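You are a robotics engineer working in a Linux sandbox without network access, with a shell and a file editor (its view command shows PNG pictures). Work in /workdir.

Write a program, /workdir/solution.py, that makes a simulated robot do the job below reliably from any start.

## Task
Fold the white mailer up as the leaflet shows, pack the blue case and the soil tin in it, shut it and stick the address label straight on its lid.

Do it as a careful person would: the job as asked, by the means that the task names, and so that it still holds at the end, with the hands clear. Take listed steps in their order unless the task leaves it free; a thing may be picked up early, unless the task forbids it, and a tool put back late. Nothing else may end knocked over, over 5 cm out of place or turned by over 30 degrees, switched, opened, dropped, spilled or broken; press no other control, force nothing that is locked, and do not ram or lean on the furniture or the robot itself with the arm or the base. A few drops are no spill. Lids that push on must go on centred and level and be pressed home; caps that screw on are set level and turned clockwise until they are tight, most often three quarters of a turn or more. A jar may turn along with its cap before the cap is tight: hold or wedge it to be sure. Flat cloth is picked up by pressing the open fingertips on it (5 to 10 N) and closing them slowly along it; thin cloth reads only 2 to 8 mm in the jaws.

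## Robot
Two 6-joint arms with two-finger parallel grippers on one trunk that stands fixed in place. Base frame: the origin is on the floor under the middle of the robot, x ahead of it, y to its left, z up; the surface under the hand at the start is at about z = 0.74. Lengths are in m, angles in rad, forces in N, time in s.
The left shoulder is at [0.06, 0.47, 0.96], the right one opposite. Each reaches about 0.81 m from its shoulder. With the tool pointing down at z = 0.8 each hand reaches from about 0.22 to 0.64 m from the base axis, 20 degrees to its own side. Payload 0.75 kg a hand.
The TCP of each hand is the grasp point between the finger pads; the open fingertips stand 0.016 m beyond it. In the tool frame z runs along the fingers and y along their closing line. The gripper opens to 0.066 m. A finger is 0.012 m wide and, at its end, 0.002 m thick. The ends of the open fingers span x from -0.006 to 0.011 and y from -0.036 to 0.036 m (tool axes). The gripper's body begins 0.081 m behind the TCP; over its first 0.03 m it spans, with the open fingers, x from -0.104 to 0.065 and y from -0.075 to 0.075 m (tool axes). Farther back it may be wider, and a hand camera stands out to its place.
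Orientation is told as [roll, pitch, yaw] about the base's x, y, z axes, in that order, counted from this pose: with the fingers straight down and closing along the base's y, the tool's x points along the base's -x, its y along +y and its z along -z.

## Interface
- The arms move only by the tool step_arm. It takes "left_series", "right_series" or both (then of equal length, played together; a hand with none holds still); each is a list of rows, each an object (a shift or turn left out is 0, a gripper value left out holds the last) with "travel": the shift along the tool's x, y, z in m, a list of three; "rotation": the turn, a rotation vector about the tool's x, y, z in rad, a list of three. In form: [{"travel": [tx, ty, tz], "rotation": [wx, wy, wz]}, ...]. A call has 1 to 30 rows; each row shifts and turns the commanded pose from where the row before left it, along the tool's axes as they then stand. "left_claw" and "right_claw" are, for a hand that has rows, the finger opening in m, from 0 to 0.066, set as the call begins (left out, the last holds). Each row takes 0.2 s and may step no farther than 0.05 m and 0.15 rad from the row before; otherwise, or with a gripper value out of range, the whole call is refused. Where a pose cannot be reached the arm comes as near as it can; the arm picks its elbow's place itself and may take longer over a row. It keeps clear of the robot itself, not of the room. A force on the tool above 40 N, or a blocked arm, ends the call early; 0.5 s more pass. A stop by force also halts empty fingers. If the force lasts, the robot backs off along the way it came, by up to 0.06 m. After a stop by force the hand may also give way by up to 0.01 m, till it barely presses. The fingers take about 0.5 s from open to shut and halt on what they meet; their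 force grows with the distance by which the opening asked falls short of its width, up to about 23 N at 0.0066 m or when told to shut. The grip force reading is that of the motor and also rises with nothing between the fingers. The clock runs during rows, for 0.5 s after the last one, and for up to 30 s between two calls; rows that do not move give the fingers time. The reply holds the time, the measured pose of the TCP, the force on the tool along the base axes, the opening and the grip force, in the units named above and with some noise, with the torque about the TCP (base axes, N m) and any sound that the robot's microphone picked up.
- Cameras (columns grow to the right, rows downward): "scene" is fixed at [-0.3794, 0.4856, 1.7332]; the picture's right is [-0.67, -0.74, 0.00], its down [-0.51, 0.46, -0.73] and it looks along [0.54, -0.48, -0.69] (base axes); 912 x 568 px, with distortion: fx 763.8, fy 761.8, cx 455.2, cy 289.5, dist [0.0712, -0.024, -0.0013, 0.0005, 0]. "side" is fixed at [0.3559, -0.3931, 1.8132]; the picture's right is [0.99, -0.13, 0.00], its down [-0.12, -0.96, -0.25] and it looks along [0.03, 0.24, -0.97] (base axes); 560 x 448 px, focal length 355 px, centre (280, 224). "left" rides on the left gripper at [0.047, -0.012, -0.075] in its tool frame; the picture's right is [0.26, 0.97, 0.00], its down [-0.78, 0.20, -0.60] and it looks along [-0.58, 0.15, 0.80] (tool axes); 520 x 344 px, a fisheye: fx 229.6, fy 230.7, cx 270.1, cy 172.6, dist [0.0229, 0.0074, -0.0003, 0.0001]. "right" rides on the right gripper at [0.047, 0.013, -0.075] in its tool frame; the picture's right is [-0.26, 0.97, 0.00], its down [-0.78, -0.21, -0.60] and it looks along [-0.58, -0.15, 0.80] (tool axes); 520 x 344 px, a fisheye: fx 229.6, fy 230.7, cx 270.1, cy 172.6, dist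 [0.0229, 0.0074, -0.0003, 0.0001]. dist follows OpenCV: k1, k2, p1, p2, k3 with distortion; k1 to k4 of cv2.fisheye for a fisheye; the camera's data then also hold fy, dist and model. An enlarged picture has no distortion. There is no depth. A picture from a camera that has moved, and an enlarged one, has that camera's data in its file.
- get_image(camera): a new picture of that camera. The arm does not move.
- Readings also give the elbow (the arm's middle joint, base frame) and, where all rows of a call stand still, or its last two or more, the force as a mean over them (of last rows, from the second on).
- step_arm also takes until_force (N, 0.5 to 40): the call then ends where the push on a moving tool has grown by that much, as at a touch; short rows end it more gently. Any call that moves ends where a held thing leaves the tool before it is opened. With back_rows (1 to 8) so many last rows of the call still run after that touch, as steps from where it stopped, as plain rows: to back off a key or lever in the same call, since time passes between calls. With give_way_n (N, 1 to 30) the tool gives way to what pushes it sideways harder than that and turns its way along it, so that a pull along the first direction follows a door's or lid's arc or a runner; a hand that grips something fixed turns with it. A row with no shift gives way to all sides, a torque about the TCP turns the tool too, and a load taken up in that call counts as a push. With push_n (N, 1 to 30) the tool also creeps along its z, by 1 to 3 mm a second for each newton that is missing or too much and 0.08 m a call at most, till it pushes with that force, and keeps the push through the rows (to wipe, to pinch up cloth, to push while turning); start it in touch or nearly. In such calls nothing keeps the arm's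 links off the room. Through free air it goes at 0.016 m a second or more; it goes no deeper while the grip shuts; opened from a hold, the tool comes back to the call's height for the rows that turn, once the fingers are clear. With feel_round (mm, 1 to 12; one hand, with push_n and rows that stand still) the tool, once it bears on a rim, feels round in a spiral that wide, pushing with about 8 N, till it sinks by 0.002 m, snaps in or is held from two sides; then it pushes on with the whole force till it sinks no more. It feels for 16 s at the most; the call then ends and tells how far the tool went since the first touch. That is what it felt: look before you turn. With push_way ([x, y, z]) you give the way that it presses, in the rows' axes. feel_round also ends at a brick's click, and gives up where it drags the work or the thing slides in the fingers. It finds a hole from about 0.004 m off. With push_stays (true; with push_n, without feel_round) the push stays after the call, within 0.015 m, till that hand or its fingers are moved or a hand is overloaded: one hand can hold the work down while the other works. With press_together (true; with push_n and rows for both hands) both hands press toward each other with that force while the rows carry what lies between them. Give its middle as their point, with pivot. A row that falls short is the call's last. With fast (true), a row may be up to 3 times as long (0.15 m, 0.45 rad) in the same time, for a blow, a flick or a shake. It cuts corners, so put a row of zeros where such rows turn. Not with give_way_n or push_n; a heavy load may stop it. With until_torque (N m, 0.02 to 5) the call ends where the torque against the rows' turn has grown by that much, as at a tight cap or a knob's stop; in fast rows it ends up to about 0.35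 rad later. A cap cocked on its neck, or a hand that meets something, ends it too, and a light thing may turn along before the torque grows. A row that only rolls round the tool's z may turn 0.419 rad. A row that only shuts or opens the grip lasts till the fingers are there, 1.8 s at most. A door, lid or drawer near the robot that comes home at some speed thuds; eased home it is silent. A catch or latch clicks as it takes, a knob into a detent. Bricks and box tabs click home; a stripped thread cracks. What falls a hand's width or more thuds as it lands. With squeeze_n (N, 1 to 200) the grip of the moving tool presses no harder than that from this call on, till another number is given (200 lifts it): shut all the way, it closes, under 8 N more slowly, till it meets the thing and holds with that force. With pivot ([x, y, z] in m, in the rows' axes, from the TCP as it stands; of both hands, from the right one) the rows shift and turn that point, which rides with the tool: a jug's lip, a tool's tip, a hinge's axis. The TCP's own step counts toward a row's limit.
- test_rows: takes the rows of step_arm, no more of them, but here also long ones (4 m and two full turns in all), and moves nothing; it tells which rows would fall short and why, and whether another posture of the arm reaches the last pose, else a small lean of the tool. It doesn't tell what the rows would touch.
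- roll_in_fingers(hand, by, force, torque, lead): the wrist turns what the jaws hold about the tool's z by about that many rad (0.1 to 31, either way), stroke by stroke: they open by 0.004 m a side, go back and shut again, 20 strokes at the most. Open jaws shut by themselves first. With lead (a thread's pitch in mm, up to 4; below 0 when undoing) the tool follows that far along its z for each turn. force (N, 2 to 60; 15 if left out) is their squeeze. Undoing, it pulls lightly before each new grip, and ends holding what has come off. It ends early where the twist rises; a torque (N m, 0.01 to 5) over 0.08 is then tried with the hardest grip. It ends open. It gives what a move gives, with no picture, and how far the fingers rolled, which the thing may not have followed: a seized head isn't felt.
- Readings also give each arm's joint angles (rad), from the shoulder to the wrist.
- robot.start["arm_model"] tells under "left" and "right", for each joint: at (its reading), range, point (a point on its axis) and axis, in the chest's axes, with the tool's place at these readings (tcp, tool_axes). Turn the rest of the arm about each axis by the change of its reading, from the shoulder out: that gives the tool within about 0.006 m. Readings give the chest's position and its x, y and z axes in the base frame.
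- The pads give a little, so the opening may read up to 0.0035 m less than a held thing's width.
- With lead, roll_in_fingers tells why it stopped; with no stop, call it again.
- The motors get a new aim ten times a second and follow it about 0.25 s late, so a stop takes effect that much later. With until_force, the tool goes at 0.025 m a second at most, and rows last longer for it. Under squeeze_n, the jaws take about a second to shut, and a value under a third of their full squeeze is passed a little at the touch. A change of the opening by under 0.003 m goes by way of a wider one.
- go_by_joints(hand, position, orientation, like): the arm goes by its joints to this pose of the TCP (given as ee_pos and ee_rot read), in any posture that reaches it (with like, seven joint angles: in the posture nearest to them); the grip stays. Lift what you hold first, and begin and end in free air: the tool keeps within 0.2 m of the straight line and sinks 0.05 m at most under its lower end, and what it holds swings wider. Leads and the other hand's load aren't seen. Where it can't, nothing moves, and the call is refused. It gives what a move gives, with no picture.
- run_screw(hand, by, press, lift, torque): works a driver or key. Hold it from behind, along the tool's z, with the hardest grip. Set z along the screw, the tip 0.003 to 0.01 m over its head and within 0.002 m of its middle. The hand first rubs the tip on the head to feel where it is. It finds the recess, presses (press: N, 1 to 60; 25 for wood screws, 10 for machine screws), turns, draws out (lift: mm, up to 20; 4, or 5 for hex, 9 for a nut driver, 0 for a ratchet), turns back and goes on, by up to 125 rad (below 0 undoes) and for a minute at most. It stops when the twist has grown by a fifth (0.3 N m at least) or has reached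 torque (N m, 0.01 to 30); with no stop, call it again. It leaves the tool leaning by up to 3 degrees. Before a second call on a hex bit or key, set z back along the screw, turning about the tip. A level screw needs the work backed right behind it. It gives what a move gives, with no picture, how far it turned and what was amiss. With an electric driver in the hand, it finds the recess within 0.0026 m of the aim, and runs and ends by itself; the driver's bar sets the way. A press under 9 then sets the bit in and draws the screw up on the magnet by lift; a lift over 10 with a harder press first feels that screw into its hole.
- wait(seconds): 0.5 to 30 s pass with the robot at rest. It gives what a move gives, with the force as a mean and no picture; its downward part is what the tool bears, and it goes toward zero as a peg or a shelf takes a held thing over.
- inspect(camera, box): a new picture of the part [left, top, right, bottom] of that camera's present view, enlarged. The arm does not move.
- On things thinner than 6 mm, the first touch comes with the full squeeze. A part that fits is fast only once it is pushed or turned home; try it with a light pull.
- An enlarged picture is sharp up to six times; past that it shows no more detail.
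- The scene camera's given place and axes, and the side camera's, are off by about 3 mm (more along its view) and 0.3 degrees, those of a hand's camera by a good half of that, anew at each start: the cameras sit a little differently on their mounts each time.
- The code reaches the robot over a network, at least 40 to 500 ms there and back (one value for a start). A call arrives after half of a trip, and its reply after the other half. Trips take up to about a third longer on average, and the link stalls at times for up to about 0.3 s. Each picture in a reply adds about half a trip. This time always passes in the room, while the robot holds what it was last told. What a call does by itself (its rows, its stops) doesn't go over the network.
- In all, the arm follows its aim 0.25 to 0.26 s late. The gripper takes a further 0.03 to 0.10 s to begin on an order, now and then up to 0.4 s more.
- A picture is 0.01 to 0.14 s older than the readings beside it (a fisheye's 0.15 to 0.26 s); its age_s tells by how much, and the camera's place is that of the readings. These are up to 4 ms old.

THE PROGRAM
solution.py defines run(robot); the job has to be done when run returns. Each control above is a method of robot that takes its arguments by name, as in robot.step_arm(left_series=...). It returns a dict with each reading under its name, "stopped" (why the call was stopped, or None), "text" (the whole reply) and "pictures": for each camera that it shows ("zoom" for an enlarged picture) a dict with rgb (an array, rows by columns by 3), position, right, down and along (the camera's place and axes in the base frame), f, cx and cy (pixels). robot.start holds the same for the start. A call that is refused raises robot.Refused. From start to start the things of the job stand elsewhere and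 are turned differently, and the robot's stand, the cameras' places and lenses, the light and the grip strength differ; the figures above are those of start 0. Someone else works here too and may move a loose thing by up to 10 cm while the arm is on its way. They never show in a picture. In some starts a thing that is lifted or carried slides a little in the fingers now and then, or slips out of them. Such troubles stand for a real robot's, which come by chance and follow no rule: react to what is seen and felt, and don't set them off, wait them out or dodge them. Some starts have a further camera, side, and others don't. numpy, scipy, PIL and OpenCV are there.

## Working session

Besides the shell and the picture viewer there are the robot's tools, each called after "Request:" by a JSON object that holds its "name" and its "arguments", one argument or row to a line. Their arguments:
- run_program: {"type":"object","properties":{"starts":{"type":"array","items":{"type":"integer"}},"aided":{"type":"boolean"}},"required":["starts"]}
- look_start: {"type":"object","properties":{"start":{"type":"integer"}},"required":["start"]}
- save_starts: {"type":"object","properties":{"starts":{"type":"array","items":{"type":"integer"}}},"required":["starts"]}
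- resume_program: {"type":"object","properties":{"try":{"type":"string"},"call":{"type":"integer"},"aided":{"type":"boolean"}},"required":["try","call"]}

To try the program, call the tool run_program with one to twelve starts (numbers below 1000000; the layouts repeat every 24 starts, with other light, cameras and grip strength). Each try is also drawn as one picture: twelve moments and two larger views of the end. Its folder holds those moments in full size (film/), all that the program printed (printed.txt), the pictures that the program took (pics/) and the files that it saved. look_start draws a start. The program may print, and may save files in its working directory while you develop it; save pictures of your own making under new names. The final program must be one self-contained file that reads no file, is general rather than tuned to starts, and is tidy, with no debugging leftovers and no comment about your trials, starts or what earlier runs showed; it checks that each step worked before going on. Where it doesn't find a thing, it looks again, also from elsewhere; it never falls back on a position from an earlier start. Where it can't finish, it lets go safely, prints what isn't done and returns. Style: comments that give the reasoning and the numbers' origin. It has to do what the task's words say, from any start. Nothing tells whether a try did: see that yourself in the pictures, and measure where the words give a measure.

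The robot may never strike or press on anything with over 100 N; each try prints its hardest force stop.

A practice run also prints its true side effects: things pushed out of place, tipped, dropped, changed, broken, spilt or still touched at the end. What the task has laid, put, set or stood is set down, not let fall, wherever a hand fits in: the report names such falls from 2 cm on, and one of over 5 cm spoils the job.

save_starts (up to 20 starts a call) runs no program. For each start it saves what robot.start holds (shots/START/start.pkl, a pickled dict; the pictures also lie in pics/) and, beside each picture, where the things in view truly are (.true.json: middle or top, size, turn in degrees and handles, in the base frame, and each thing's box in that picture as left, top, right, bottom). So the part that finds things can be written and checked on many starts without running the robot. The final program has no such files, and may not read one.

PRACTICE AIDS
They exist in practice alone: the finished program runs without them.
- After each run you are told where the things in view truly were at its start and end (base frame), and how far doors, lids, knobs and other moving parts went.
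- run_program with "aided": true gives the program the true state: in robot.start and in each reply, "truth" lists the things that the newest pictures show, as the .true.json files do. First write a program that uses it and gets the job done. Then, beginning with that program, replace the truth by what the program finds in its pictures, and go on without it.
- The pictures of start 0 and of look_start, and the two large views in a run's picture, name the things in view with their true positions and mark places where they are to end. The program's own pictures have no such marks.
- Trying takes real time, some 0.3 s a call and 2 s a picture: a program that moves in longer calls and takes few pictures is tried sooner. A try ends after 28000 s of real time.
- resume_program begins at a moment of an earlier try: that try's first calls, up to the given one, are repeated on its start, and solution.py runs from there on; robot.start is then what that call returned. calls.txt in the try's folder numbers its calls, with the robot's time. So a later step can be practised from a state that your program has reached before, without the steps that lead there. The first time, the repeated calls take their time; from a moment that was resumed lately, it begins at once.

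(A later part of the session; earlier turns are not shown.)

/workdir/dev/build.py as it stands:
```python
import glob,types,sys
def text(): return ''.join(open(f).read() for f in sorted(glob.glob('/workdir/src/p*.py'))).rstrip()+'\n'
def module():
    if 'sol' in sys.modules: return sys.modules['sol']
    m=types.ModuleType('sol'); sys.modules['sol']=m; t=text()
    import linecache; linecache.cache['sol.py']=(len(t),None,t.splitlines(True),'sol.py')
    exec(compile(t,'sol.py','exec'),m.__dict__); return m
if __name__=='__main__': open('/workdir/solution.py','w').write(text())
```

```bash
cd /workdir; cat src/p8*.py src/p9*.py; cat dev/hook.py; cat dev/st.sh
```

```text
# ---------------------------------------------------------------------------------------------
# Planning: no one place suits all steps, so the mailer is slid to where the next ones fit
# ---------------------------------------------------------------------------------------------

# The places considered: x, y and yaw, in steps of 10 mm and 10 degrees.
PLACES = grid(np.arange(250, 491, 10), np.arange(-200, 201, 10), np.arange(-180, 180, 10))
LATTICE = (25, 41, 36)
FLOOR_CORNERS = grid([-85, 85], [-45, 45], [0])


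class Rehearsal(Rig):
    """Goes through moves without the robot, and notes the poses and the room that they take."""

    def __init__(self, rig):
        vars(self).update(vars(rig), frame=Pose(), attempt=0)
        self.hands = {s: copy.copy(hand) for s, hand in rig.hands.items()}
        self.case, self.tin = copy.copy(rig.case), copy.copy(rig.tin)
        self.mailer = rig.mailer.but(dict(x=0, y=0, yaw=0))
        self.poses, self.solids = {}, [self.mailer.points()]

    def follow(self, paths, times, **options):
        for (hand, _, claw, *_), path in paths.items():
            hand = self.hands[hand.side]
            hand.goal, hand.gap = path[-1], hand.gap if claw is None else claw
            for pose in path:
                # Poses within about 15 mm and 10 degrees of each other count as one.
                key = (hand.side, *np.rint(pose.p / 15), *np.rint(5 * pose.R.ravel()))
                if key not in self.poses:
                    self.poses[key] = (hand, pose)
                    self.solids.append(pose(gripper_points(hand.gap)))

    def fly(self, hand, pose, claw=None):
        self.follow({hand.to(claw=claw): stack([pose])}, None)

    def arrive(self, *moves, within=0, **options):
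        self.go(*moves, **options)

    def where(self, hand):
        return self.goal(hand)

    def skip(self, *args, **options):
        pass

    look = wait = require = skip

    def fits(self, places, spare=0):
        """For each place of the mailer: is all that was noted in reach, by `spare` degrees, and clear?"""
        frames = flat(*np.transpose(places))
        good = self.ground.table[self.ground.cell(frames(FLOOR_CORNERS))].all(1)
        for hand, pose in self.poses.values():
            good[good] = hand.leeway(frames[good] @ pose) > spare
        solids = np.vstack(self.solids)
        solids = np.maximum(solids[solids[:, 2].argsort()], (-np.inf, -np.inf, 0))
        lowest = solids[np.unique(np.rint(solids[:, :2] / 8), axis=0, return_index=True)[1]]
        for part in range(20):
            good[good] = self.ground.above(frames[good](lowest[part::20])).min(1) >= 0
        return good


def place_of(rig):
    return np.array([rig.mailer["x"], rig.mailer["y"], wrap(rig.mailer["yaw"])])


def shift_to(rig, places):
    return wrap(places - place_of(rig), np.array([1e4, 1e4, 360]))


def rehearse(rig, step):
    trials = [Rehearsal(rig) for _ in step.ways]
    for trial, way in zip(trials, step.ways):
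        way(trial)
        if step.ahead:
            mailer = trial.mailer
            step.ahead(trial)
            trial.mailer = mailer
    return trials


def best_place(rig, steps, good):
    """Of the good places, that which suits the longest run of the steps, with 20 mm to spare if it can."""
    scores = []
    for step in steps:
        trials = rehearse(rig, step)
        fits = np.array([trial.fits(PLACES[good]) for trial in trials])
        if not fits.any():
            break
        rig, good[good] = trials[fits.sum(1).argmax()], fits.any(0)
        spare = distance_transform_edt(good.reshape(LATTICE), sampling=(10, 10, 14)).ravel()
        scores.append(np.minimum(spare, 20) + 0.02 * spare)
    if not scores:
        raise Stuck(f"there is no room to {steps[0].name}")
    return PLACES[np.argmax(10 * (scores[0] > 0) * len(scores) + sum(scores))]


def handles(rig):
    """The ways to take hold of the mailer: one hand grips what stands up, or else two press on it."""
    mailer, grips = rig.mailer, []
    for s in SIDES if mailer["lid"] < 12 else ():
        if mailer["outer", s] > 80:
            grips.append(side_grip(rig, s, forward=15).poses[0])
        elif mailer["outer", s] < 12 and mailer["back ear", s] > 68 and mailer["back"] < 60:
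            place = on(rig, ("back ear", s), (127.5 * s, 90, 1.5)).p
            grips += [Pose(place, tool(-Z, X, bulk)) for bulk in ((-Y, Y) if mailer["back"] < 12 else (-Y,))]
    if grips:
        return [[hand.to(grip, claw=28)] for grip in grips for hand in rig.hands.values()]
    # Fingertips hold little better than the table does, so they press far out.
    spots = [(89.5 * s, -35, 60) if mailer["outer", s] > 80 else (143 * s, 0, CARD) if mailer["outer", s] < 12
             else (65 * s, 0, CARD) for s in SIDES]
    if mailer["front"] < 5 and mailer["back"] < 5:
        spots += [(0, 262, CARD), (0, 190, CARD), (0, -92, CARD)]
    pairs = []
    for pair in itertools.permutations(np.array(spots), 2):
        out = (pair[0] - pair[1]) * (1, 1, 0)
        if np.linalg.norm(out) > 120:
            along = np.cross(Z, unit(out))
            pairs.append([rig.hands[s].to(fingertip(spot, turn(along, 17 * s) @ tool(-Z, along, s * out), ZERO, 20),
                                          claw=20, push=-10 * Z) for s, spot in zip(SIDES, pair)])
    return pairs


def tolls(rig):
    """For each way to hold the mailer, what it costs to slide it through each place."""
    free = Rehearsal(rig).fits(PLACES).reshape(LATTICE)
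    frames, prices = flat(*PLACES.T), []
    for moves in handles(rig):
        trial = Rehearsal(rig)
        trial.solids = []
        for move in moves:
            trial.fly(move.hand, move.poses[0], move.claw)
            trial.fly(move.hand, move.poses[0] + 60 * Z)
        tips = frames(np.array([move.poses[0].p for move in moves]))
        # The table has to bear the fingertips, and the arms must not cross.
        good = rig.ground.table[rig.ground.cell(tips)].all(1)
        if len(moves) > 1:
            good &= unit(tips[:, 1] - tips[:, 0])[:, 1] > 0.55
        else:
            good &= moves[0].hand.side * tips[:, 0, 1] < 60
        good[good] = trial.fits(PLACES[good], 3)
        # Pressing where the far end of the blank is free to lag behind turns it less well.
        slip = 0.5 * any(0 < move.poses[0].p[1] - 150 < 80 for move in moves)
        prices.append(1 + slip + 30 * ~free + 2 * ~minimum_filter(free, (3, 3, 1)) + 100 * ~good.reshape(LATTICE))
    return np.reshape(prices, (len(prices), -1))


def costs_to(target, prices):
    price, cost = prices.min(0).reshape(LATTICE), np.where((PLACES == target).all(1), 0, np.inf).reshape(LATTICE)
    for _ in range(sum(LATTICE)):
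        cost = np.minimum(cost, price + minimum_filter(cost, 3, mode=("nearest", "nearest", "wrap")))
    return cost.ravel()


def next_leg(rig, prices, cost):
    """The handles and the end of the straight leg, up to 150 mm and 45 degrees, that gains most."""
    here, shifts = place_of(rig), shift_to(rig, PLACES)
    gains = cost < max(cost[np.abs(shifts).sum(1).argmin()], 0.5)
    near = np.flatnonzero(gains & (np.abs(shifts) <= (150, 150, 45)).all(1))
    passed = np.rint((here + shifts[near, None] * np.linspace(0, 1, 12)[:, None] - PLACES[0]) / 10).astype(int)
    passed = np.ravel_multi_index(tuple(np.moveaxis(passed, -1, 0)), LATTICE, mode=("clip", "clip", "wrap"))
    length = np.abs(shifts[near]).max(1) / 10 + 0.01 * np.linalg.norm(shifts[near], axis=1)
    # The way to take hold has to suit the very place where the mailer lies.
    out_of_reach = [any(move.hand.leeway(flat(*here) @ stack([move.poses[0], move.poses[0] + 60 * Z])).min() < -1
                        for move in moves) for moves in handles(rig)]
    totals = (cost[near] + 0.7 * length * prices[:, passed].mean(-1) + prices[:, passed[:, 0]] + 5 * (cost[near] > 0)
              + 1000 * np.c_[out_of_reach])
    pair, end = np.unravel_index(totals.argmin(), totals.shape)
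    return handles(rig)[pair], here + shifts[near[end]]


def slide(rig, moves, end):
    hands = [move.hand for move in moves]
    rig.approach(*[hover(move, 60) for move in moves])
    way = [rig.frame.inverse() @ flat(*(place_of(rig) + share * shift_to(rig, end))) for share in sweep(0, 1, 1 / 6)]
    if len(moves) == 1:
        grasp(rig, *moves)
        rig.arrive(hands[0].to(*[part @ moves[0].poses[0] + Z for part in way]), step=15, swing=5, within=3)
        let_go(rig, hands[0], back=60)
    else:
        press(rig, *moves)
        drags = []
        for move in moves:
            pose = rig.goal(move.hand)
            shift = (way[-1] @ pose).p - pose.p
            # The table's friction is about half of the push.
            drags.append(move.hand.to(*[part @ pose for part in way],
                                      push=move.push + 5 * shift / max(np.linalg.norm(shift), 10)))
        rig.go(*drags, step=10, swing=4, hold=1)
        # The soft arms fall short, so they go on by as much again, and lift from where they truly are.
        rig.go(*[hand.to(rig.goal(hand) + (rig.goal(hand).p - rig.where(hand).p) * (1, 1, 0)) for hand in hands],
               step=3, hold=1)
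        rig.go(*[hand.to(rig.where(hand) + 10 * Z, rig.where(hand) + 60 * Z, push=ZERO) for hand in hands])
    rig.expect(dict(zip(("x", "y", "yaw"), end)))
    rig.look(hands=hands)


def make_room(rig, steps):
    """Returns a way to do the first of the steps, after sliding the mailer if none fits where it lies."""
    trials = dict(zip(steps[0].ways, rehearse(rig, steps[0])))

    def fitting(place, spare=0):
        return next((way for way, trial in trials.items() if trial.fits([place], spare)[0]), None)

    if way := fitting(place_of(rig), 2):
        return way
    prices = tolls(rig)
    # Most steps need the lid to point away from the robot.
    target = best_place(rig, steps, (np.abs(PLACES[:, 2] + 90) <= 40) & (prices.min(0) < 100))
    cost = costs_to(target, prices)
    for leg in range(10):
        miss, way = np.abs(shift_to(rig, target) / (7, 7, 3)).max(), fitting(place_of(rig))
        if miss < (2 if way else 0.8) + 0.2 * leg:
            rig.withdraw()
            return way or fitting(target)
        slide(rig, *next_leg(rig, prices, cost))
    raise Setback("the mailer will not slide to its place")


# ---------------------------------------------------------------------------------------------
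# The job
# ---------------------------------------------------------------------------------------------

# Where the left hand looks at the blank from (the right one mirrors it): place, fingers, closing
# line and mount. They differ in every joint, so that each joint's reading error can be told apart.
LOOKOUTS = (((330, 170, 150), (0, -0.3, -1), X, -Y), ((430, 120, 130), (0.25, -0.25, -1), Y, -X),
            ((300, 70, 140), (0.1, 0, -1), Y, X), ((400, 200, 170), (0, -0.8, -0.6), X, Y),
            ((330, 130, 130), (-0.3, 0.25, -1), Y, X), ((400, 30, 130), (0.3, -0.4, -1), Y, X))


def survey(rig):
    """Finds the blank, calibrates arms and cameras on its outline, and maps what stands round it."""
    for hand in rig.hands.values():
        rig.take_aim(hand, rig.parking(hand))
        hand.goal = hand.pose()
        rig.park(hand)
    wide = [rig.picture(name) for name in rig.wide]
    rig.mailer = measure(wide, rig.mailer.but(dict(x=380, y=0)), span=260, swing=180)
    views = [view for view in (rig.zoom(name, rig.mailer.points()) for name in rig.wide) if view]
    fit(views, rig.mailer, dict(x=30, y=30, yaw=10))
    rig.frame = Pose()
    for s, hand in rig.hands.items():
        views.append(rig.picture(hand.name))
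        for lookout in LOOKOUTS:
            place, fingers, closing, bulk = np.array(lookout) * (1, -s, 1)
            rig.fly(hand, Pose(place, tool(fingers, closing, bulk)))
            views.append(rig.picture(hand.name))
        wide += [rig.picture(name) for name in rig.wide]        # now the arm hides other things
        rig.park(hand)
    fit(views, rig.mailer, dict(x=10, y=10, yaw=2), (40, 30, 20, 12, 8, 5, 3, 3, 2), calibrate=True)
    for hand in rig.hands.values():
        found, shown = agreement([view for view in views if view.camera.hand is hand], rig.mailer)
        rig.require(found > max(0.55 * shown, 150), f"the {hand.name} hand's pictures of the blank do not agree")
    views = wide + [view for view in views if view.camera.hand]
    for thing, side in ((rig.case, 1), (rig.label, -1)):
        score, thing.frame = spot(views, thing, (430, -320 * side), 300, thing.frame.p[2])
        rig.require(score > 0.3, f"the {thing.name} is not to be seen")
    rig.tin.frame = rig.case.frame      # it shares the board; a closer look will find it
    rig.ground.carve(views + list(rig.wide.values()), rig.mailer, rig.case, rig.label)
    rig.look()


# `ways` are the choices for what happens at the mailer; `fetch` comes before that, elsewhere.
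# Afterwards the `creases` are measured, `check` looks at the loose things, and `done` judges.
# `ahead` has to fit at the same place, since the mailer is hard to take hold of in between.
Step = namedtuple("Step", "name ways done creases fetch check ahead", defaults=((), None, None, None))


def steps_of_job():
    def bend(name, ways, least, *creases):
        return Step(name, ways, lambda rig: all(rig.mailer[crease] > least for crease in creases), creases)

    def pack(name):
        def with_thing(function):
            return lambda rig: function(rig, getattr(rig, name))
        return Step(f"pack the {name}", [with_thing(set_down)], with_thing(lambda rig, thing: thing.placed), (),
                    with_thing(pick_up), with_thing(check_packed))

    word, steps = {1: "right", -1: "left"}, []
    walls, wings = ([(name, s) for s in SIDES] for name in ("outer", "wing"))
    for s in SIDES:
        steps += [bend(f"lift the {word[s]} back ear", [partial(prise, side=h, flap=BACK_EAR[s], slant=12) for h in (s, -s)],
                       4, ("back ear", s)),
                  bend(f"lift the {word[s]} side wall", [partial(prise, side=s, flap=INNER[s])], 4, ("inner", s)),
                  bend(f"fold the {word[s]} back ear", [partial(fold_back_ear, s=s)], 68, ("back ear", s))]
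    steps += [bend("lift the front wall", [partial(prise, side=s, flap=FRONT[s], pinch=12) for s in (-1, 1)], 4, "front"),
              bend("fold the front wall", [partial(fold_front, s=s) for s in (-1, 1)], 74, "front")]
    steps += [bend(f"fold the {word[s]} front ear", [partial(fold_front_ear, s=s)], 68, ("front ear", s)) for s in (-1, 1)]
    return steps + [
        Step("roll one side wall", [partial(roll_first, s=s) for s in SIDES], lambda rig: len(open_sides(rig)) < 2,
             ("back", *walls)),
        Step("roll the other side wall", [roll_second], lambda rig: not open_sides(rig), walls),
        pack("case"), pack("tin"),
        bend("crease the tuck flap", [crease_tuck], 40, "tuck"),
        Step("crease the wings and the lid", [crease_wings],
             lambda rig: rig.mailer["lid"] > 10 and min(rig.mailer[wing] for wing in wings) > 72,
             ("back", "lid", *wings), ahead=shut),
        bend("shut the lid", [shut], 84, "lid"),
        Step("square the walls", [square_up], lambda rig: rig.squared, ("lid",)),
        Step("stick the label on", [lay_label], lambda rig: rig.label.placed, (), fetch_label, check_labelled),
        Step("wipe the label down", [wipe_label], lambda rig: rig.wiped, ("lid",))]


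def put_back(rig):
    hand, thing, taken, _ = rig.load
    pose = rig.frame.inverse() @ taken
    rig.fly(hand, pose + 35 * Z)
    press(rig, hand.to(pose, push=-2 * Z))
    rig.load = None
    let_go(rig, hand, min(hand.gap + 16, 66))


def back_off(rig, trouble):
    """Gets the hands free of the card after a setback."""
    if rig.load and (isinstance(trouble, Slipped) or rig.load.hand.gap < rig.load.thing.size[2] - 1):
        under = rig.load.hand.pose().p * (1, 1, 0)
        if rig.load.thing is not rig.label:
            rig.load.thing.frame = Pose(under + support(rig, under) * Z, rig.load.thing.frame.R)
        rig.load = None
    for hand in rig.hands.values():
        hand.goal, loaded = hand.pose(), rig.load and rig.load.hand is hand
        if cKDTree(rig.mailer.points()).query(hand.goal.p)[0] < 50 or hand.goal.p[2] < 60:
            with suppress(Setback):
                let_go(rig, hand, None if loaded else min(hand.gap + 14, 66), 55)
    if rig.load and rig.load.thing is not rig.label:
        put_back(rig)
    for hand in rig.hands.values():
        rig.fly(hand, rig.frame.inverse() @ rig.parking(hand))


def review(rig, step):
    """Sees what a step did. If that is a surprise, the hands' cameras look from both sides as well."""
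    expected, sure = rig.mailer, False
    with suppress(Setback):
        sure = rig.look(*step.creases)
    if not sure:
        for s, hand in rig.hands.items():
            place = (np.clip(rig.mailer["x"], 300, 420), rig.mailer["y"] - 210 * s, 180)
            rig.fly(hand, rig.frame.inverse() @ Pose(place, tool(-Z, X, s * Y)))
        rig.mailer = rig.mailer.but({crease: expected[crease] for crease in step.creases})
        rig.look(*step.creases, hands=rig.hands.values())
    if step.check and not rig.load:
        step.check(rig)
        rig.withdraw()


def work(rig, steps):
    """Takes the first step that isn't done, until none is left or one has failed too often."""
    tries = Counter()
    while todo := [step for step in steps if not step.done(rig)]:
        step = todo[0]
        rig.attempt = tries[step.name]
        tries[step.name] += 1
        if rig.attempt == 5:
            raise Stuck(f"five tries did not {step.name}")
        try:
            way = step.ways[0] if rig.load else make_room(rig, todo)
            if step.fetch and not rig.load:
                step.fetch(rig)
            way(rig)
            rig.withdraw()
            review(rig, step)
        except Setback as trouble:
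            print(f"Trying again to {step.name}: {trouble}.")
            for mend in (partial(back_off, rig, trouble), partial(review, rig, step)):
                with suppress(Setback):
                    mend()


def run(robot):
    rig, steps = Rig(robot), steps_of_job()
    try:
        for last in (False, False, True):
            try:
                survey(rig)
                break
            except Setback as trouble:
                if last:
                    raise Stuck(trouble)
        work(rig, steps)
    except Stuck as trouble:
        print(f"Giving up: {trouble}. Not done: {', '.join(step.name for step in steps if not step.done(rig))}.")
    with suppress(Setback):
        if rig.load:
            put_back(rig)
        for hand in rig.hands.values():
            rig.park(hand)
"""dev only: runs src with logging, checkpoints and optional truth correction"""
import sys,pickle,time,glob,traceback,os; sys.path.insert(0,'/workdir/dev')
import build; S=build.module()
import numpy as np, cv2
np.set_printoptions(suppress=True,precision=1,linewidth=200)
NAMES={'back wall':'back','front wall':'front','lid':'lid','tuck flap':'tuck','lid tuck flap':'tuck'}
for w,s in (('right',1),('left',-1)):
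    for a,b in (('outer wall','outer'),('wall top','rim'),('inner wall','inner'),('back ear','back ear'),('front ear','front ear'),('lid wing','wing')): NAMES[f'{w} {a}']=(b,s)
def short(k): return {'back':'BW','front':'FW','lid':'L','tuck':'T'}.get(k,k) if isinstance(k,str) else 'rl'[k[1]<0]+{'outer':'O','rim':'R','inner':'I','back ear':'BE','front ear':'FE','wing':'W'}[k[0]]
def getstate(v):
    d={k:getattr(v,k) for k in('camera','shake','lens','told','q') if hasattr(v,k)}; d['png']=cv2.imencode('.png',v.rgb,[cv2.IMWRITE_PNG_COMPRESSION,1])[1]; return d
def setstate(v,d):
    S.View.__init__(v,dict(position=[0,0,0],right=S.X,down=S.Y,along=S.Z,rgb=cv2.imdecode(d.pop('png'),1)),S.Camera()); v.__dict__.update(d)
S.View.__getstate__=getstate; S.View.__setstate__=setstate
S.Rig.__getstate__=lambda r:{k:v for k,v in r.__dict__.items() if k!='robot'}
def I(v): return ' '.join(str(int(round(x))) for x in v)
class Spy:
    def __init__(s,robot,n=0):
        s.r=robot; s.start=robot.start; s.Refused=robot.Refused; s.n=n; s.T={}; s.things={}; s.rig=None; s.t=robot.start.get('t',0); s.f=open('trace.txt','w'); s.shown={}; s.take(robot.start); s.views=[]; s.pics=0
    def take(s,r):
        for t in r.get('truth',[]):
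            n=t['name']
            if 'now' in t and n.startswith('white mailer '): s.T[NAMES.get(n[13:],n)]=(t['now'],s.n)
            s.things[n]=dict(t,n=s.n)
    def place(s):
        T=s.things; m=T.get('white mailer')
        if not m: return None
        P=[(0,0)];W=[m['centre'][:2]]
        for n,p in(('left outer wall',(-93,0)),('right outer wall',(93,0)),('front wall',(0,-59)),('back wall',(0,59))):
            t=T.get('white mailer '+n)
            if t and t['n']==m['n']: P.append(p);W.append(t['pivot'][:2])
        P=np.array(P)@[1,1j];W=np.array(W)@[1e3,1e3j]
        e=((W-W.mean())*np.conj(P-P.mean())).sum()+4000*np.exp(1j*np.radians(m['yaw']));e/=abs(e);o=W.mean()-e*P.mean()
        return np.array([o.real,o.imag,np.degrees(np.angle(e))])
    def log(s,x,show=False):
        s.f.write(x+'\n'); s.f.flush()
        if show: print(x)
    def __getattr__(s,name):
        fn=getattr(s.r,name)
        def call(**k):
            where=[f'{f.name}:{f.lineno}' for f in traceback.extract_stack() if f.filename=='sol.py' and f.name not in('run','work','play','follow','go','<lambda>','<listcomp>','<genexpr>','picture','zoom')]
            try: r=fn(**k)
            except s.Refused as e: s.log(f'-- REFUSED {name} {where} {e}',True); raise
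            s.n+=1; s.take(r); s.t=r.get('t',s.t)
            if name in('get_image','inspect'): s.pics+=1; s.log(f'{s.n} {name} {k["camera"]}'); return r
            o=f'{s.n} t{s.t:.0f} '+'>'.join(where[-3:]); g=s.rig
            if g:
                for h in g.hands.values():
                    if h.name+'_series' in k or k.get('hand')==h.name or np.abs(h.push).sum():
                        h.read(r); p=g.where(h).p; o+=f' |{h.name[0]} {I(p)} e {I(p-g.goal(h).p)} F {I(g.frame.R.T@r[h.name+"_wrist_force"])} g{h.gap:.1f}'
            p=s.place(); o+=' ||'
            if p is not None and (np.abs(p-s.shown.get('p',0))>(1.5,1.5,.8)).any(): s.shown['p']=p; o+=f' box {I(p)}'
            if p is not None and s.things['white mailer']['tilt']: o+=f' tilt{s.things["white mailer"]["tilt"]}'
            for c,(v,n) in s.T.items():
                if abs(v-s.shown.get(c,0))>1.5: s.shown[c]=v; o+=f' {short(c)}={v:.0f}'
            s.log(o)
            for l in r['text'].split('\n'):
                if l and not l.startswith(('t:','left_','right_','chest','left joints','right joints','stops so far')): s.log('   >> '+l[:200])
            return r
        return call
class Done(Exception): pass
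def run(robot,trust=False,tries=3,upto=None,resume=None,start=None,until=1e9,before=None,n0=None):
    open('sol.py','w').write(build.text()); spy=Spy(robot,n0 or (resume[1] if resume else 0)); count={}
    R=S.Rig; init,look,picture,zoom,find,room,fit,backoff=R.__init__,R.look,R.picture,R.zoom,S.find,S.make_room,S.fit,S.back_off
    def _init(r,robot): init(r,robot); spy.rig=r
    def keep(f):
        def g(r,*a):
            v=f(r,*a)
            if v: v.n=spy.n; spy.views.append(v)
            return v
        return g
    def dump(kind,**k): pickle.dump(dict(k,views=spy.views,T=spy.T,place=spy.place(),things=spy.things,n=spy.n),open(f'{kind}{spy.n}.pkl','wb'))
    def _look(r,*creases,**k):
        spy.views=[]; prior=r.mailer; t0=time.process_time(); err=None
        sure=False
        try: sure=look(r,*creases,**k)
        except S.Setback as e: err=e
        dump('look',prior=prior,creases=creases,got=r.mailer,hands=[h.name for h in k.get('hands',())])
        p=spy.place(); o=f'   LOOK {I(S.place_of(r))}'+(' FAILED' if err else '' if sure else ' unsure'); fix={}
        if p is not None:
            if not hasattr(r,'gauge'): r.gauge=np.clip(S.wrap(S.place_of(r)-p,np.array([1e4,1e4,360])),-12,12); o+=f' GAUGE {r.gauge}'
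            p=p+r.gauge; d=S.wrap(S.place_of(r)-p,np.array([1e4,1e4,360])); o+=f' err {d}'
            if err or (np.abs(d)>(9,9,3)).any(): fix.update(zip(('x','y','yaw'),p))
        for c in creases:
            o+=f' {short(c)}={r.mailer[c]:.0f}'
            if c in spy.T:
                v,n=spy.T[c]; o+=f'({v:.0f}{"?" if n<spy.n-3 else ""})'
                if abs(v-r.mailer[c])>5 and n>=spy.n-(12 if err else 4): fix[c]=v
        a,b=S.agreement(spy.views,r.mailer); o+=f' agree {a:.0f}/{b} cpu {time.process_time()-t0:.1f}'
        spy.log(o+(' WRONG' if fix else ''),bool(fix))
        if trust: r.expect(fix); r.frame=r.mailer.frame()
        elif err: raise err
        return sure
    def _find(r,thing,*a,**k):
        spy.views=[]; prior=thing.frame; err=None
        try: find(r,thing,*a,**k)
        except S.Setback as e: err=e
        dump('find',prior=prior,thing=thing,mailer=r.mailer); t=spy.things.get(thing.name); o=f'   FIND {thing.name} {thing.frame.p}'+(' FAILED' if err else ''); bad=err
        if t:
            c=1e3*np.array(t['centre'])-S.TABLE-thing.size[2]/2*S.Z+getattr(r,'gauge',S.ZERO)*(1,1,0); d=thing.frame.p-c; o+=f' err {d} yaw {S.wrap(np.degrees(np.arctan2(thing.frame.R[1,0],thing.frame.R[0,0]))-t["yaw"],180):.0f}'; bad=err or np.abs(d).max()>9
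            if trust and bad: thing.frame=S.flat(c[0],c[1],t['yaw'])+min((0,3,8,75),key=lambda z:abs(z-c[2]))*S.Z; err=None
        spy.log(o,bool(bad))
        if err: raise err
    def _fit(views,shape,*a,**k):
        out=fit(views,shape,*a,**k)
        if k.get('calibrate'): spy.log('   CAL '+' '.join(f'{h.name} {np.degrees(h.offset)}' for h in spy.rig.hands.values()))
        return out
    def ck(r): pickle.dump((r,spy.T,spy.things),open(f'ck{spy.n}.pkl','wb'))
    def _room(r,steps):
        n=steps[0].name; count[n]=count.get(n,0)+1; ck(r)
        spy.log(f'== {spy.n} t{spy.t:.0f} {n}'+(f' #{count[n]}' if count[n]>1 else ''),count[n]>1)
        if count[n]>(max(tries,4) if n.startswith('lift') else tries) or n==upto or spy.t>until: raise Done(n)
        n0=spy.n; t0=time.process_time(); way=room(r,steps)
        if spy.n>n0: ck(r); spy.log(f'== {spy.n} t{spy.t:.0f} slid to {I(S.place_of(r))} cpu {time.process_time()-t0:.0f}')
        spy.log(f'   way {steps[0].ways.index(way)}'); return way
    def _back(r,e): spy.log(f'   SETBACK {e}'); backoff(r,e)
    R.__init__,R.look,R.picture,R.zoom,S.find,S.make_room,S.fit,S.back_off=_init,_look,keep(picture),keep(zoom),_find,_room,_fit,_back
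    try:
        if resume:
            d=resume[0] if '_' in resume[0] else resume[0]+'_*'
            r,spy.T,spy.things=pickle.load(open(glob.glob(f'/workdir/runs/{d}/ck{resume[1]}.pkl')[0],'rb')); r.robot=spy; spy.rig=r
            if before: before(r)
            def fake(x,robot): x.__dict__.update(r.__dict__); spy.rig=x
            R.__init__=fake; S.survey=lambda r:None
        S.run(spy)
    except Done as e: print('HALT at',e)
    except Exception: spy.log(traceback.format_exc()[-1500:],True)
    spy.log(f'END calls {spy.n} t {spy.t:.0f} pics {spy.pics} '+' '.join(f'{short(c)}={v:.0f}' for c,(v,n) in spy.T.items() if abs(v)>2),True)
#!/bin/bash
# st.sh run 'from-regex' ['to-regex'] [lines] : trace between step headers, idle hand dropped
awk -v a="$2" -v b="${3:-zzzz}" '/^==/{ if (f && $0 ~ b) exit; if ($0 ~ a) f=1 } f' /workdir/runs/$1/trace.txt | grep -v "get_image\|inspect" | python3 -c "
import sys,re
last={}
for l in sys.stdin:
    l=l.rstrip()
    l=re.sub(r'^(\d+ t\d+ )(?:\S+>)*(\S+>\S+ )',r'\1\2',l); l=re.sub(r':\d+>','>',l)
    for h in 'rl':
        m=re.search(r' \|'+h+r' (\S+) (\S+) (\S+) e \S+ \S+ \S+ F (\S+) (\S+) (\S+) g(\S+)',l)
        if m:
            v=list(map(float,m.groups()))
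            if h in last and l.count(' |r ')+l.count(' |l ')>1 and all(abs(a-b)<=t for a,b,t in zip(v,last[h],(1,1,1,5,5,5,1))): l=l.replace(m[0],'')
            else: last[h]=v
    print(re.sub(r' \|\|$','',l)[:210])
" | head -${4:-200}
```

```bash
cd /workdir; ls runs/084*; dev/st.sh 084_start3 'pack the case' zzzz 120
```

```text
runs/084_start14:
calls.txt
ck102.pkl
ck117.pkl
ck140.pkl
ck153.pkl
ck227.pkl
ck239.pkl
ck255.pkl
ck269.pkl
ck291.pkl
ck314.pkl
ck337.pkl
ck41.pkl
ck466.pkl
ck493.pkl
ck54.pkl
ck67.pkl
ck88.pkl
film
film.png
look102.pkl
look105.pkl
look117.pkl
look122.pkl
look140.pkl
look143.pkl
look152.pkl
look156.pkl
look221.pkl
look227.pkl
look230.pkl
look238.pkl
look242.pkl
look255.pkl
look258.pkl
look269.pkl
look274.pkl
look291.pkl
look296.pkl
look314.pkl
look319.pkl
look337.pkl
look343.pkl
look357.pkl
look362.pkl
look365.pkl
look398.pkl
look402.pkl
look41.pkl
look428.pkl
look432.pkl
look44.pkl
look458.pkl
look466.pkl
look471.pkl
look487.pkl
look493.pkl
look54.pkl
look57.pkl
look67.pkl
look72.pkl
look88.pkl
look91.pkl
pics
printed.txt
sol.py
solution.py
trace.txt

runs/084_start20:
calls.txt
ck104.pkl
ck117.pkl
ck131.pkl
ck152.pkl
ck226.pkl
ck242.pkl
ck255.pkl
ck278.pkl
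ck299.pkl
ck321.pkl
ck333.pkl
ck398.pkl
ck41.pkl
ck423.pkl
ck461.pkl
ck489.pkl
ck525.pkl
ck549.pkl
ck56.pkl
ck562.pkl
ck609.pkl
ck631.pkl
ck653.pkl
ck687.pkl
ck69.pkl
ck91.pkl
film
film.png
find466.pkl
find488.pkl
find496.pkl
find501.pkl
find524.pkl
find657.pkl
look102.pkl
look107.pkl
look117.pkl
look120.pkl
look131.pkl
look136.pkl
look152.pkl
look155.pkl
look220.pkl
look226.pkl
look229.pkl
look242.pkl
look245.pkl
look255.pkl
look260.pkl
look278.pkl
look283.pkl
look299.pkl
look304.pkl
look321.pkl
look324.pkl
look332.pkl
look339.pkl
look352.pkl
look355.pkl
look360.pkl
look363.pkl
look398.pkl
look401.pkl
look409.pkl
look41.pkl
look412.pkl
look422.pkl
look426.pkl
look433.pkl
look44.pkl
look461.pkl
look475.pkl
look484.pkl
look511.pkl
look520.pkl
look531.pkl
look549.pkl
look552.pkl
look56.pkl
look561.pkl
look567.pkl
look59.pkl
look609.pkl
look614.pkl
look631.pkl
look636.pkl
look647.pkl
look653.pkl
look670.pkl
look686.pkl
look69.pkl
look690.pkl
look724.pkl
look730.pkl
look74.pkl
look91.pkl
look94.pkl
pics
printed.txt
sol.py
solution.py
trace.txt

runs/084_start3:
calls.txt
ck105.pkl
ck118.pkl
ck132.pkl
ck153.pkl
ck231.pkl
ck247.pkl
ck260.pkl
ck284.pkl
ck304.pkl
ck326.pkl
ck395.pkl
ck408.pkl
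ck41.pkl
ck444.pkl
ck464.pkl
ck496.pkl
ck55.pkl
ck69.pkl
ck92.pkl
film
film.png
find449.pkl
find468.pkl
find475.pkl
look103.pkl
look108.pkl
look118.pkl
look121.pkl
look132.pkl
look137.pkl
look153.pkl
look156.pkl
look225.pkl
look231.pkl
look234.pkl
look247.pkl
look250.pkl
look260.pkl
look265.pkl
look284.pkl
look289.pkl
look304.pkl
look309.pkl
look326.pkl
look332.pkl
look348.pkl
look351.pkl
look354.pkl
look357.pkl
look363.pkl
look366.pkl
look369.pkl
look395.pkl
look398.pkl
look407.pkl
look41.pkl
look411.pkl
look418.pkl
look44.pkl
look444.pkl
look459.pkl
look464.pkl
look487.pkl
look496.pkl
look55.pkl
look58.pkl
look69.pkl
look74.pkl
look92.pkl
look95.pkl
pics
printed.txt
sol.py
solution.py
trace.txt

runs/084_start6:
calls.txt
ck103.pkl
ck116.pkl
ck130.pkl
ck151.pkl
ck233.pkl
ck280.pkl
ck299.pkl
ck312.pkl
ck337.pkl
ck360.pkl
ck381.pkl
ck41.pkl
ck441.pkl
ck453.pkl
ck491.pkl
ck520.pkl
ck54.pkl
ck554.pkl
ck579.pkl
ck594.pkl
ck640.pkl
ck666.pkl
ck67.pkl
ck687.pkl
ck705.pkl
ck722.pkl
ck756.pkl
ck798.pkl
ck90.pkl
film
film.png
find495.pkl
find519.pkl
find527.pkl
find532.pkl
find553.pkl
find726.pkl
look101.pkl
look106.pkl
look116.pkl
look119.pkl
look130.pkl
look135.pkl
look151.pkl
look154.pkl
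look227.pkl
look233.pkl
look236.pkl
look244.pkl
look247.pkl
look255.pkl
look258.pkl
look266.pkl
look269.pkl
look278.pkl
look284.pkl
look299.pkl
look302.pkl
look312.pkl
look317.pkl
look337.pkl
look342.pkl
look360.pkl
look365.pkl
look381.pkl
look387.pkl
look400.pkl
look405.pkl
look408.pkl
look41.pkl
look411.pkl
look44.pkl
look441.pkl
look444.pkl
look452.pkl
look456.pkl
look465.pkl
look491.pkl
look504.pkl
look512.pkl
look54.pkl
look540.pkl
look549.pkl
look560.pkl
look57.pkl
look579.pkl
look582.pkl
look592.pkl
look599.pkl
look640.pkl
look645.pkl
look660.pkl
look666.pkl
look67.pkl
look671.pkl
look687.pkl
look692.pkl
look705.pkl
look710.pkl
look72.pkl
look720.pkl
look740.pkl
look755.pkl
look759.pkl
look792.pkl
look798.pkl
look90.pkl
look93.pkl
pics
printed.txt
sol.py
solution.py
trace.txt
== 444 t666 pack the case
   way 0
445 t673 pick_up>fly:923 |r 361 237 86 e 2 -2 2 F 1 -4 -1 g65.8
446 t674 pick_up>fly:923 |r 362 238 86 e 3 -1 2 F 1 -3 1 g65.8
   FIND blue case [ 559. -353.    8.] err [1.6 1.4 0. ] yaw 1
450 t677 pick_up>fly:923 |r 361 237 51 e 1 -2 0 F -1 4 -2 g57.8
451 t678 pick_up>arrive:893 |r 360 239 51 e 1 -1 0 F 0 -3 1 g57.8
452 t680 pick_up:1418 |r 358 240 17 e -1 0 1 F 1 -2 2 g57.8
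453 t681 pick_up:1419 |r 359 239 17 e 0 -1 1 F 0 1 2 g33.0
454 t682 pick_up>lift:1057 |r 360 239 45 e 0 -1 -1 F 0 -1 -3 g33.0
455 t685 approach>fly:923 |r 358 194 182 e 364 212 91 F 0 -3 0 g0.0
   >> heard: thud
   >> stopped in row 9 (right hand): the held thing left the tool; the commanded pose is now the measured one
   SETBACK stopped in row 9 (right hand): the held thing left the tool; the commanded pose is now the measured one
456 t687 back_off>fly:923 |r 350 17 196 e 0 10 6 F -1 3 0 g0.0
457 t688 fly>take_aim:931 |r 351 8 192 e 0 1 2 F 0 3 0 g0.0
458 t694 back_off>fly:923 |l -349 14 188 e 0 -2 -2 F 0 2 0 g28.5
   LOOK 319 1 -89 unsure err [-1.6  0.5 -0.2] agree 62/119 cpu 0.4
460 t698 review>fly:923 |r 210 -3 181 e 0 0 1 F 2 -2 0 g0.0
461 t702 review>fly:923 |l -209 3 177 e 1 0 -3 F -1 0 0 g28.5
   LOOK 319 1 -90 unsure err [-1.7  0.4 -0.6] agree 82/171 cpu 1.0
== 464 t702 pack the case #2
   way 0
465 t706 pick_up>fly:923 |r 356 193 85 e 2 1 1 F 1 -3 0 g65.9
   FIND blue case [ 570.2 -347.8    8. ] err [2.8 1.6 0. ] yaw 1
469 t714 pick_up>fly:923 |r 354 253 86 e 0 0 0 F -1 4 -2 g65.9
   FIND blue case [ 570.2 -347.8    8. ] FAILED err [2.8 1.6 0. ] yaw 1
476 t718 pick_up>fly:923 |r 356 252 51 e 0 1 2 F 1 -5 0 g57.9
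477 t719 pick_up>arrive:893 |r 355 251 49 e 0 0 0 F 1 -5 0 g57.9
478 t720 pick_up:1418 |r 355 250 15 e 0 -1 1 F 0 0 1 g57.9
479 t722 pick_up:1419 |r 355 252 15 e 0 1 1 F 2 -2 0 g33.0
480 t723 pick_up>lift:1057 |r 354 250 43 e -1 -2 -1 F 0 1 -2 g7.7
481 t724 approach>fly:923 |r 355 252 47 e 361 270 -42 F 0 -1 0 g0.0
   >> stopped in row 1 (right hand): the held thing left the tool; the commanded pose is now the measured one
   SETBACK stopped in row 1 (right hand): the held thing left the tool; the commanded pose is now the measured one
482 t726 back_off>let_go:1324 |r 354 252 47 e 0 0 0 F 0 0 -1 g14.1
483 t727 back_off>let_go:1325 |r 348 247 111 e -1 4 10 F 0 2 -1 g14.1
484 t730 back_off>fly:923 |r 350 12 194 e -1 3 4 F -1 2 0 g14.1
485 t730 fly>take_aim:931 |r 351 8 194 e 0 -1 4 F 0 -1 1 g14.1
486 t734 back_off>fly:923 |l -350 13 190 e -1 -1 0 F 1 0 0 g28.5
   LOOK 319 1 -89 unsure err [-1.7  0.4 -0.2] agree 62/120 cpu 0.4
488 t738 review>fly:923 |r 209 -2 179 e -1 1 -1 F 1 -1 0 g14.1
489 t742 review>fly:923 |l -211 2 179 e -1 -1 -1 F -2 -1 0 g28.5
   LOOK 319 1 -89 FAILED err [-1.7  0.4 -0.2] agree 223/507 cpu 3.6 WRONG
== 496 t742 pack the case #3
END calls 496 t 742 pics 135 lO=90 lR=79 lI=100 lBE=90 lFE=90 BW=84 FW=85 rO=90 rBE=90 rI=98 rR=81 rFE=90
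```

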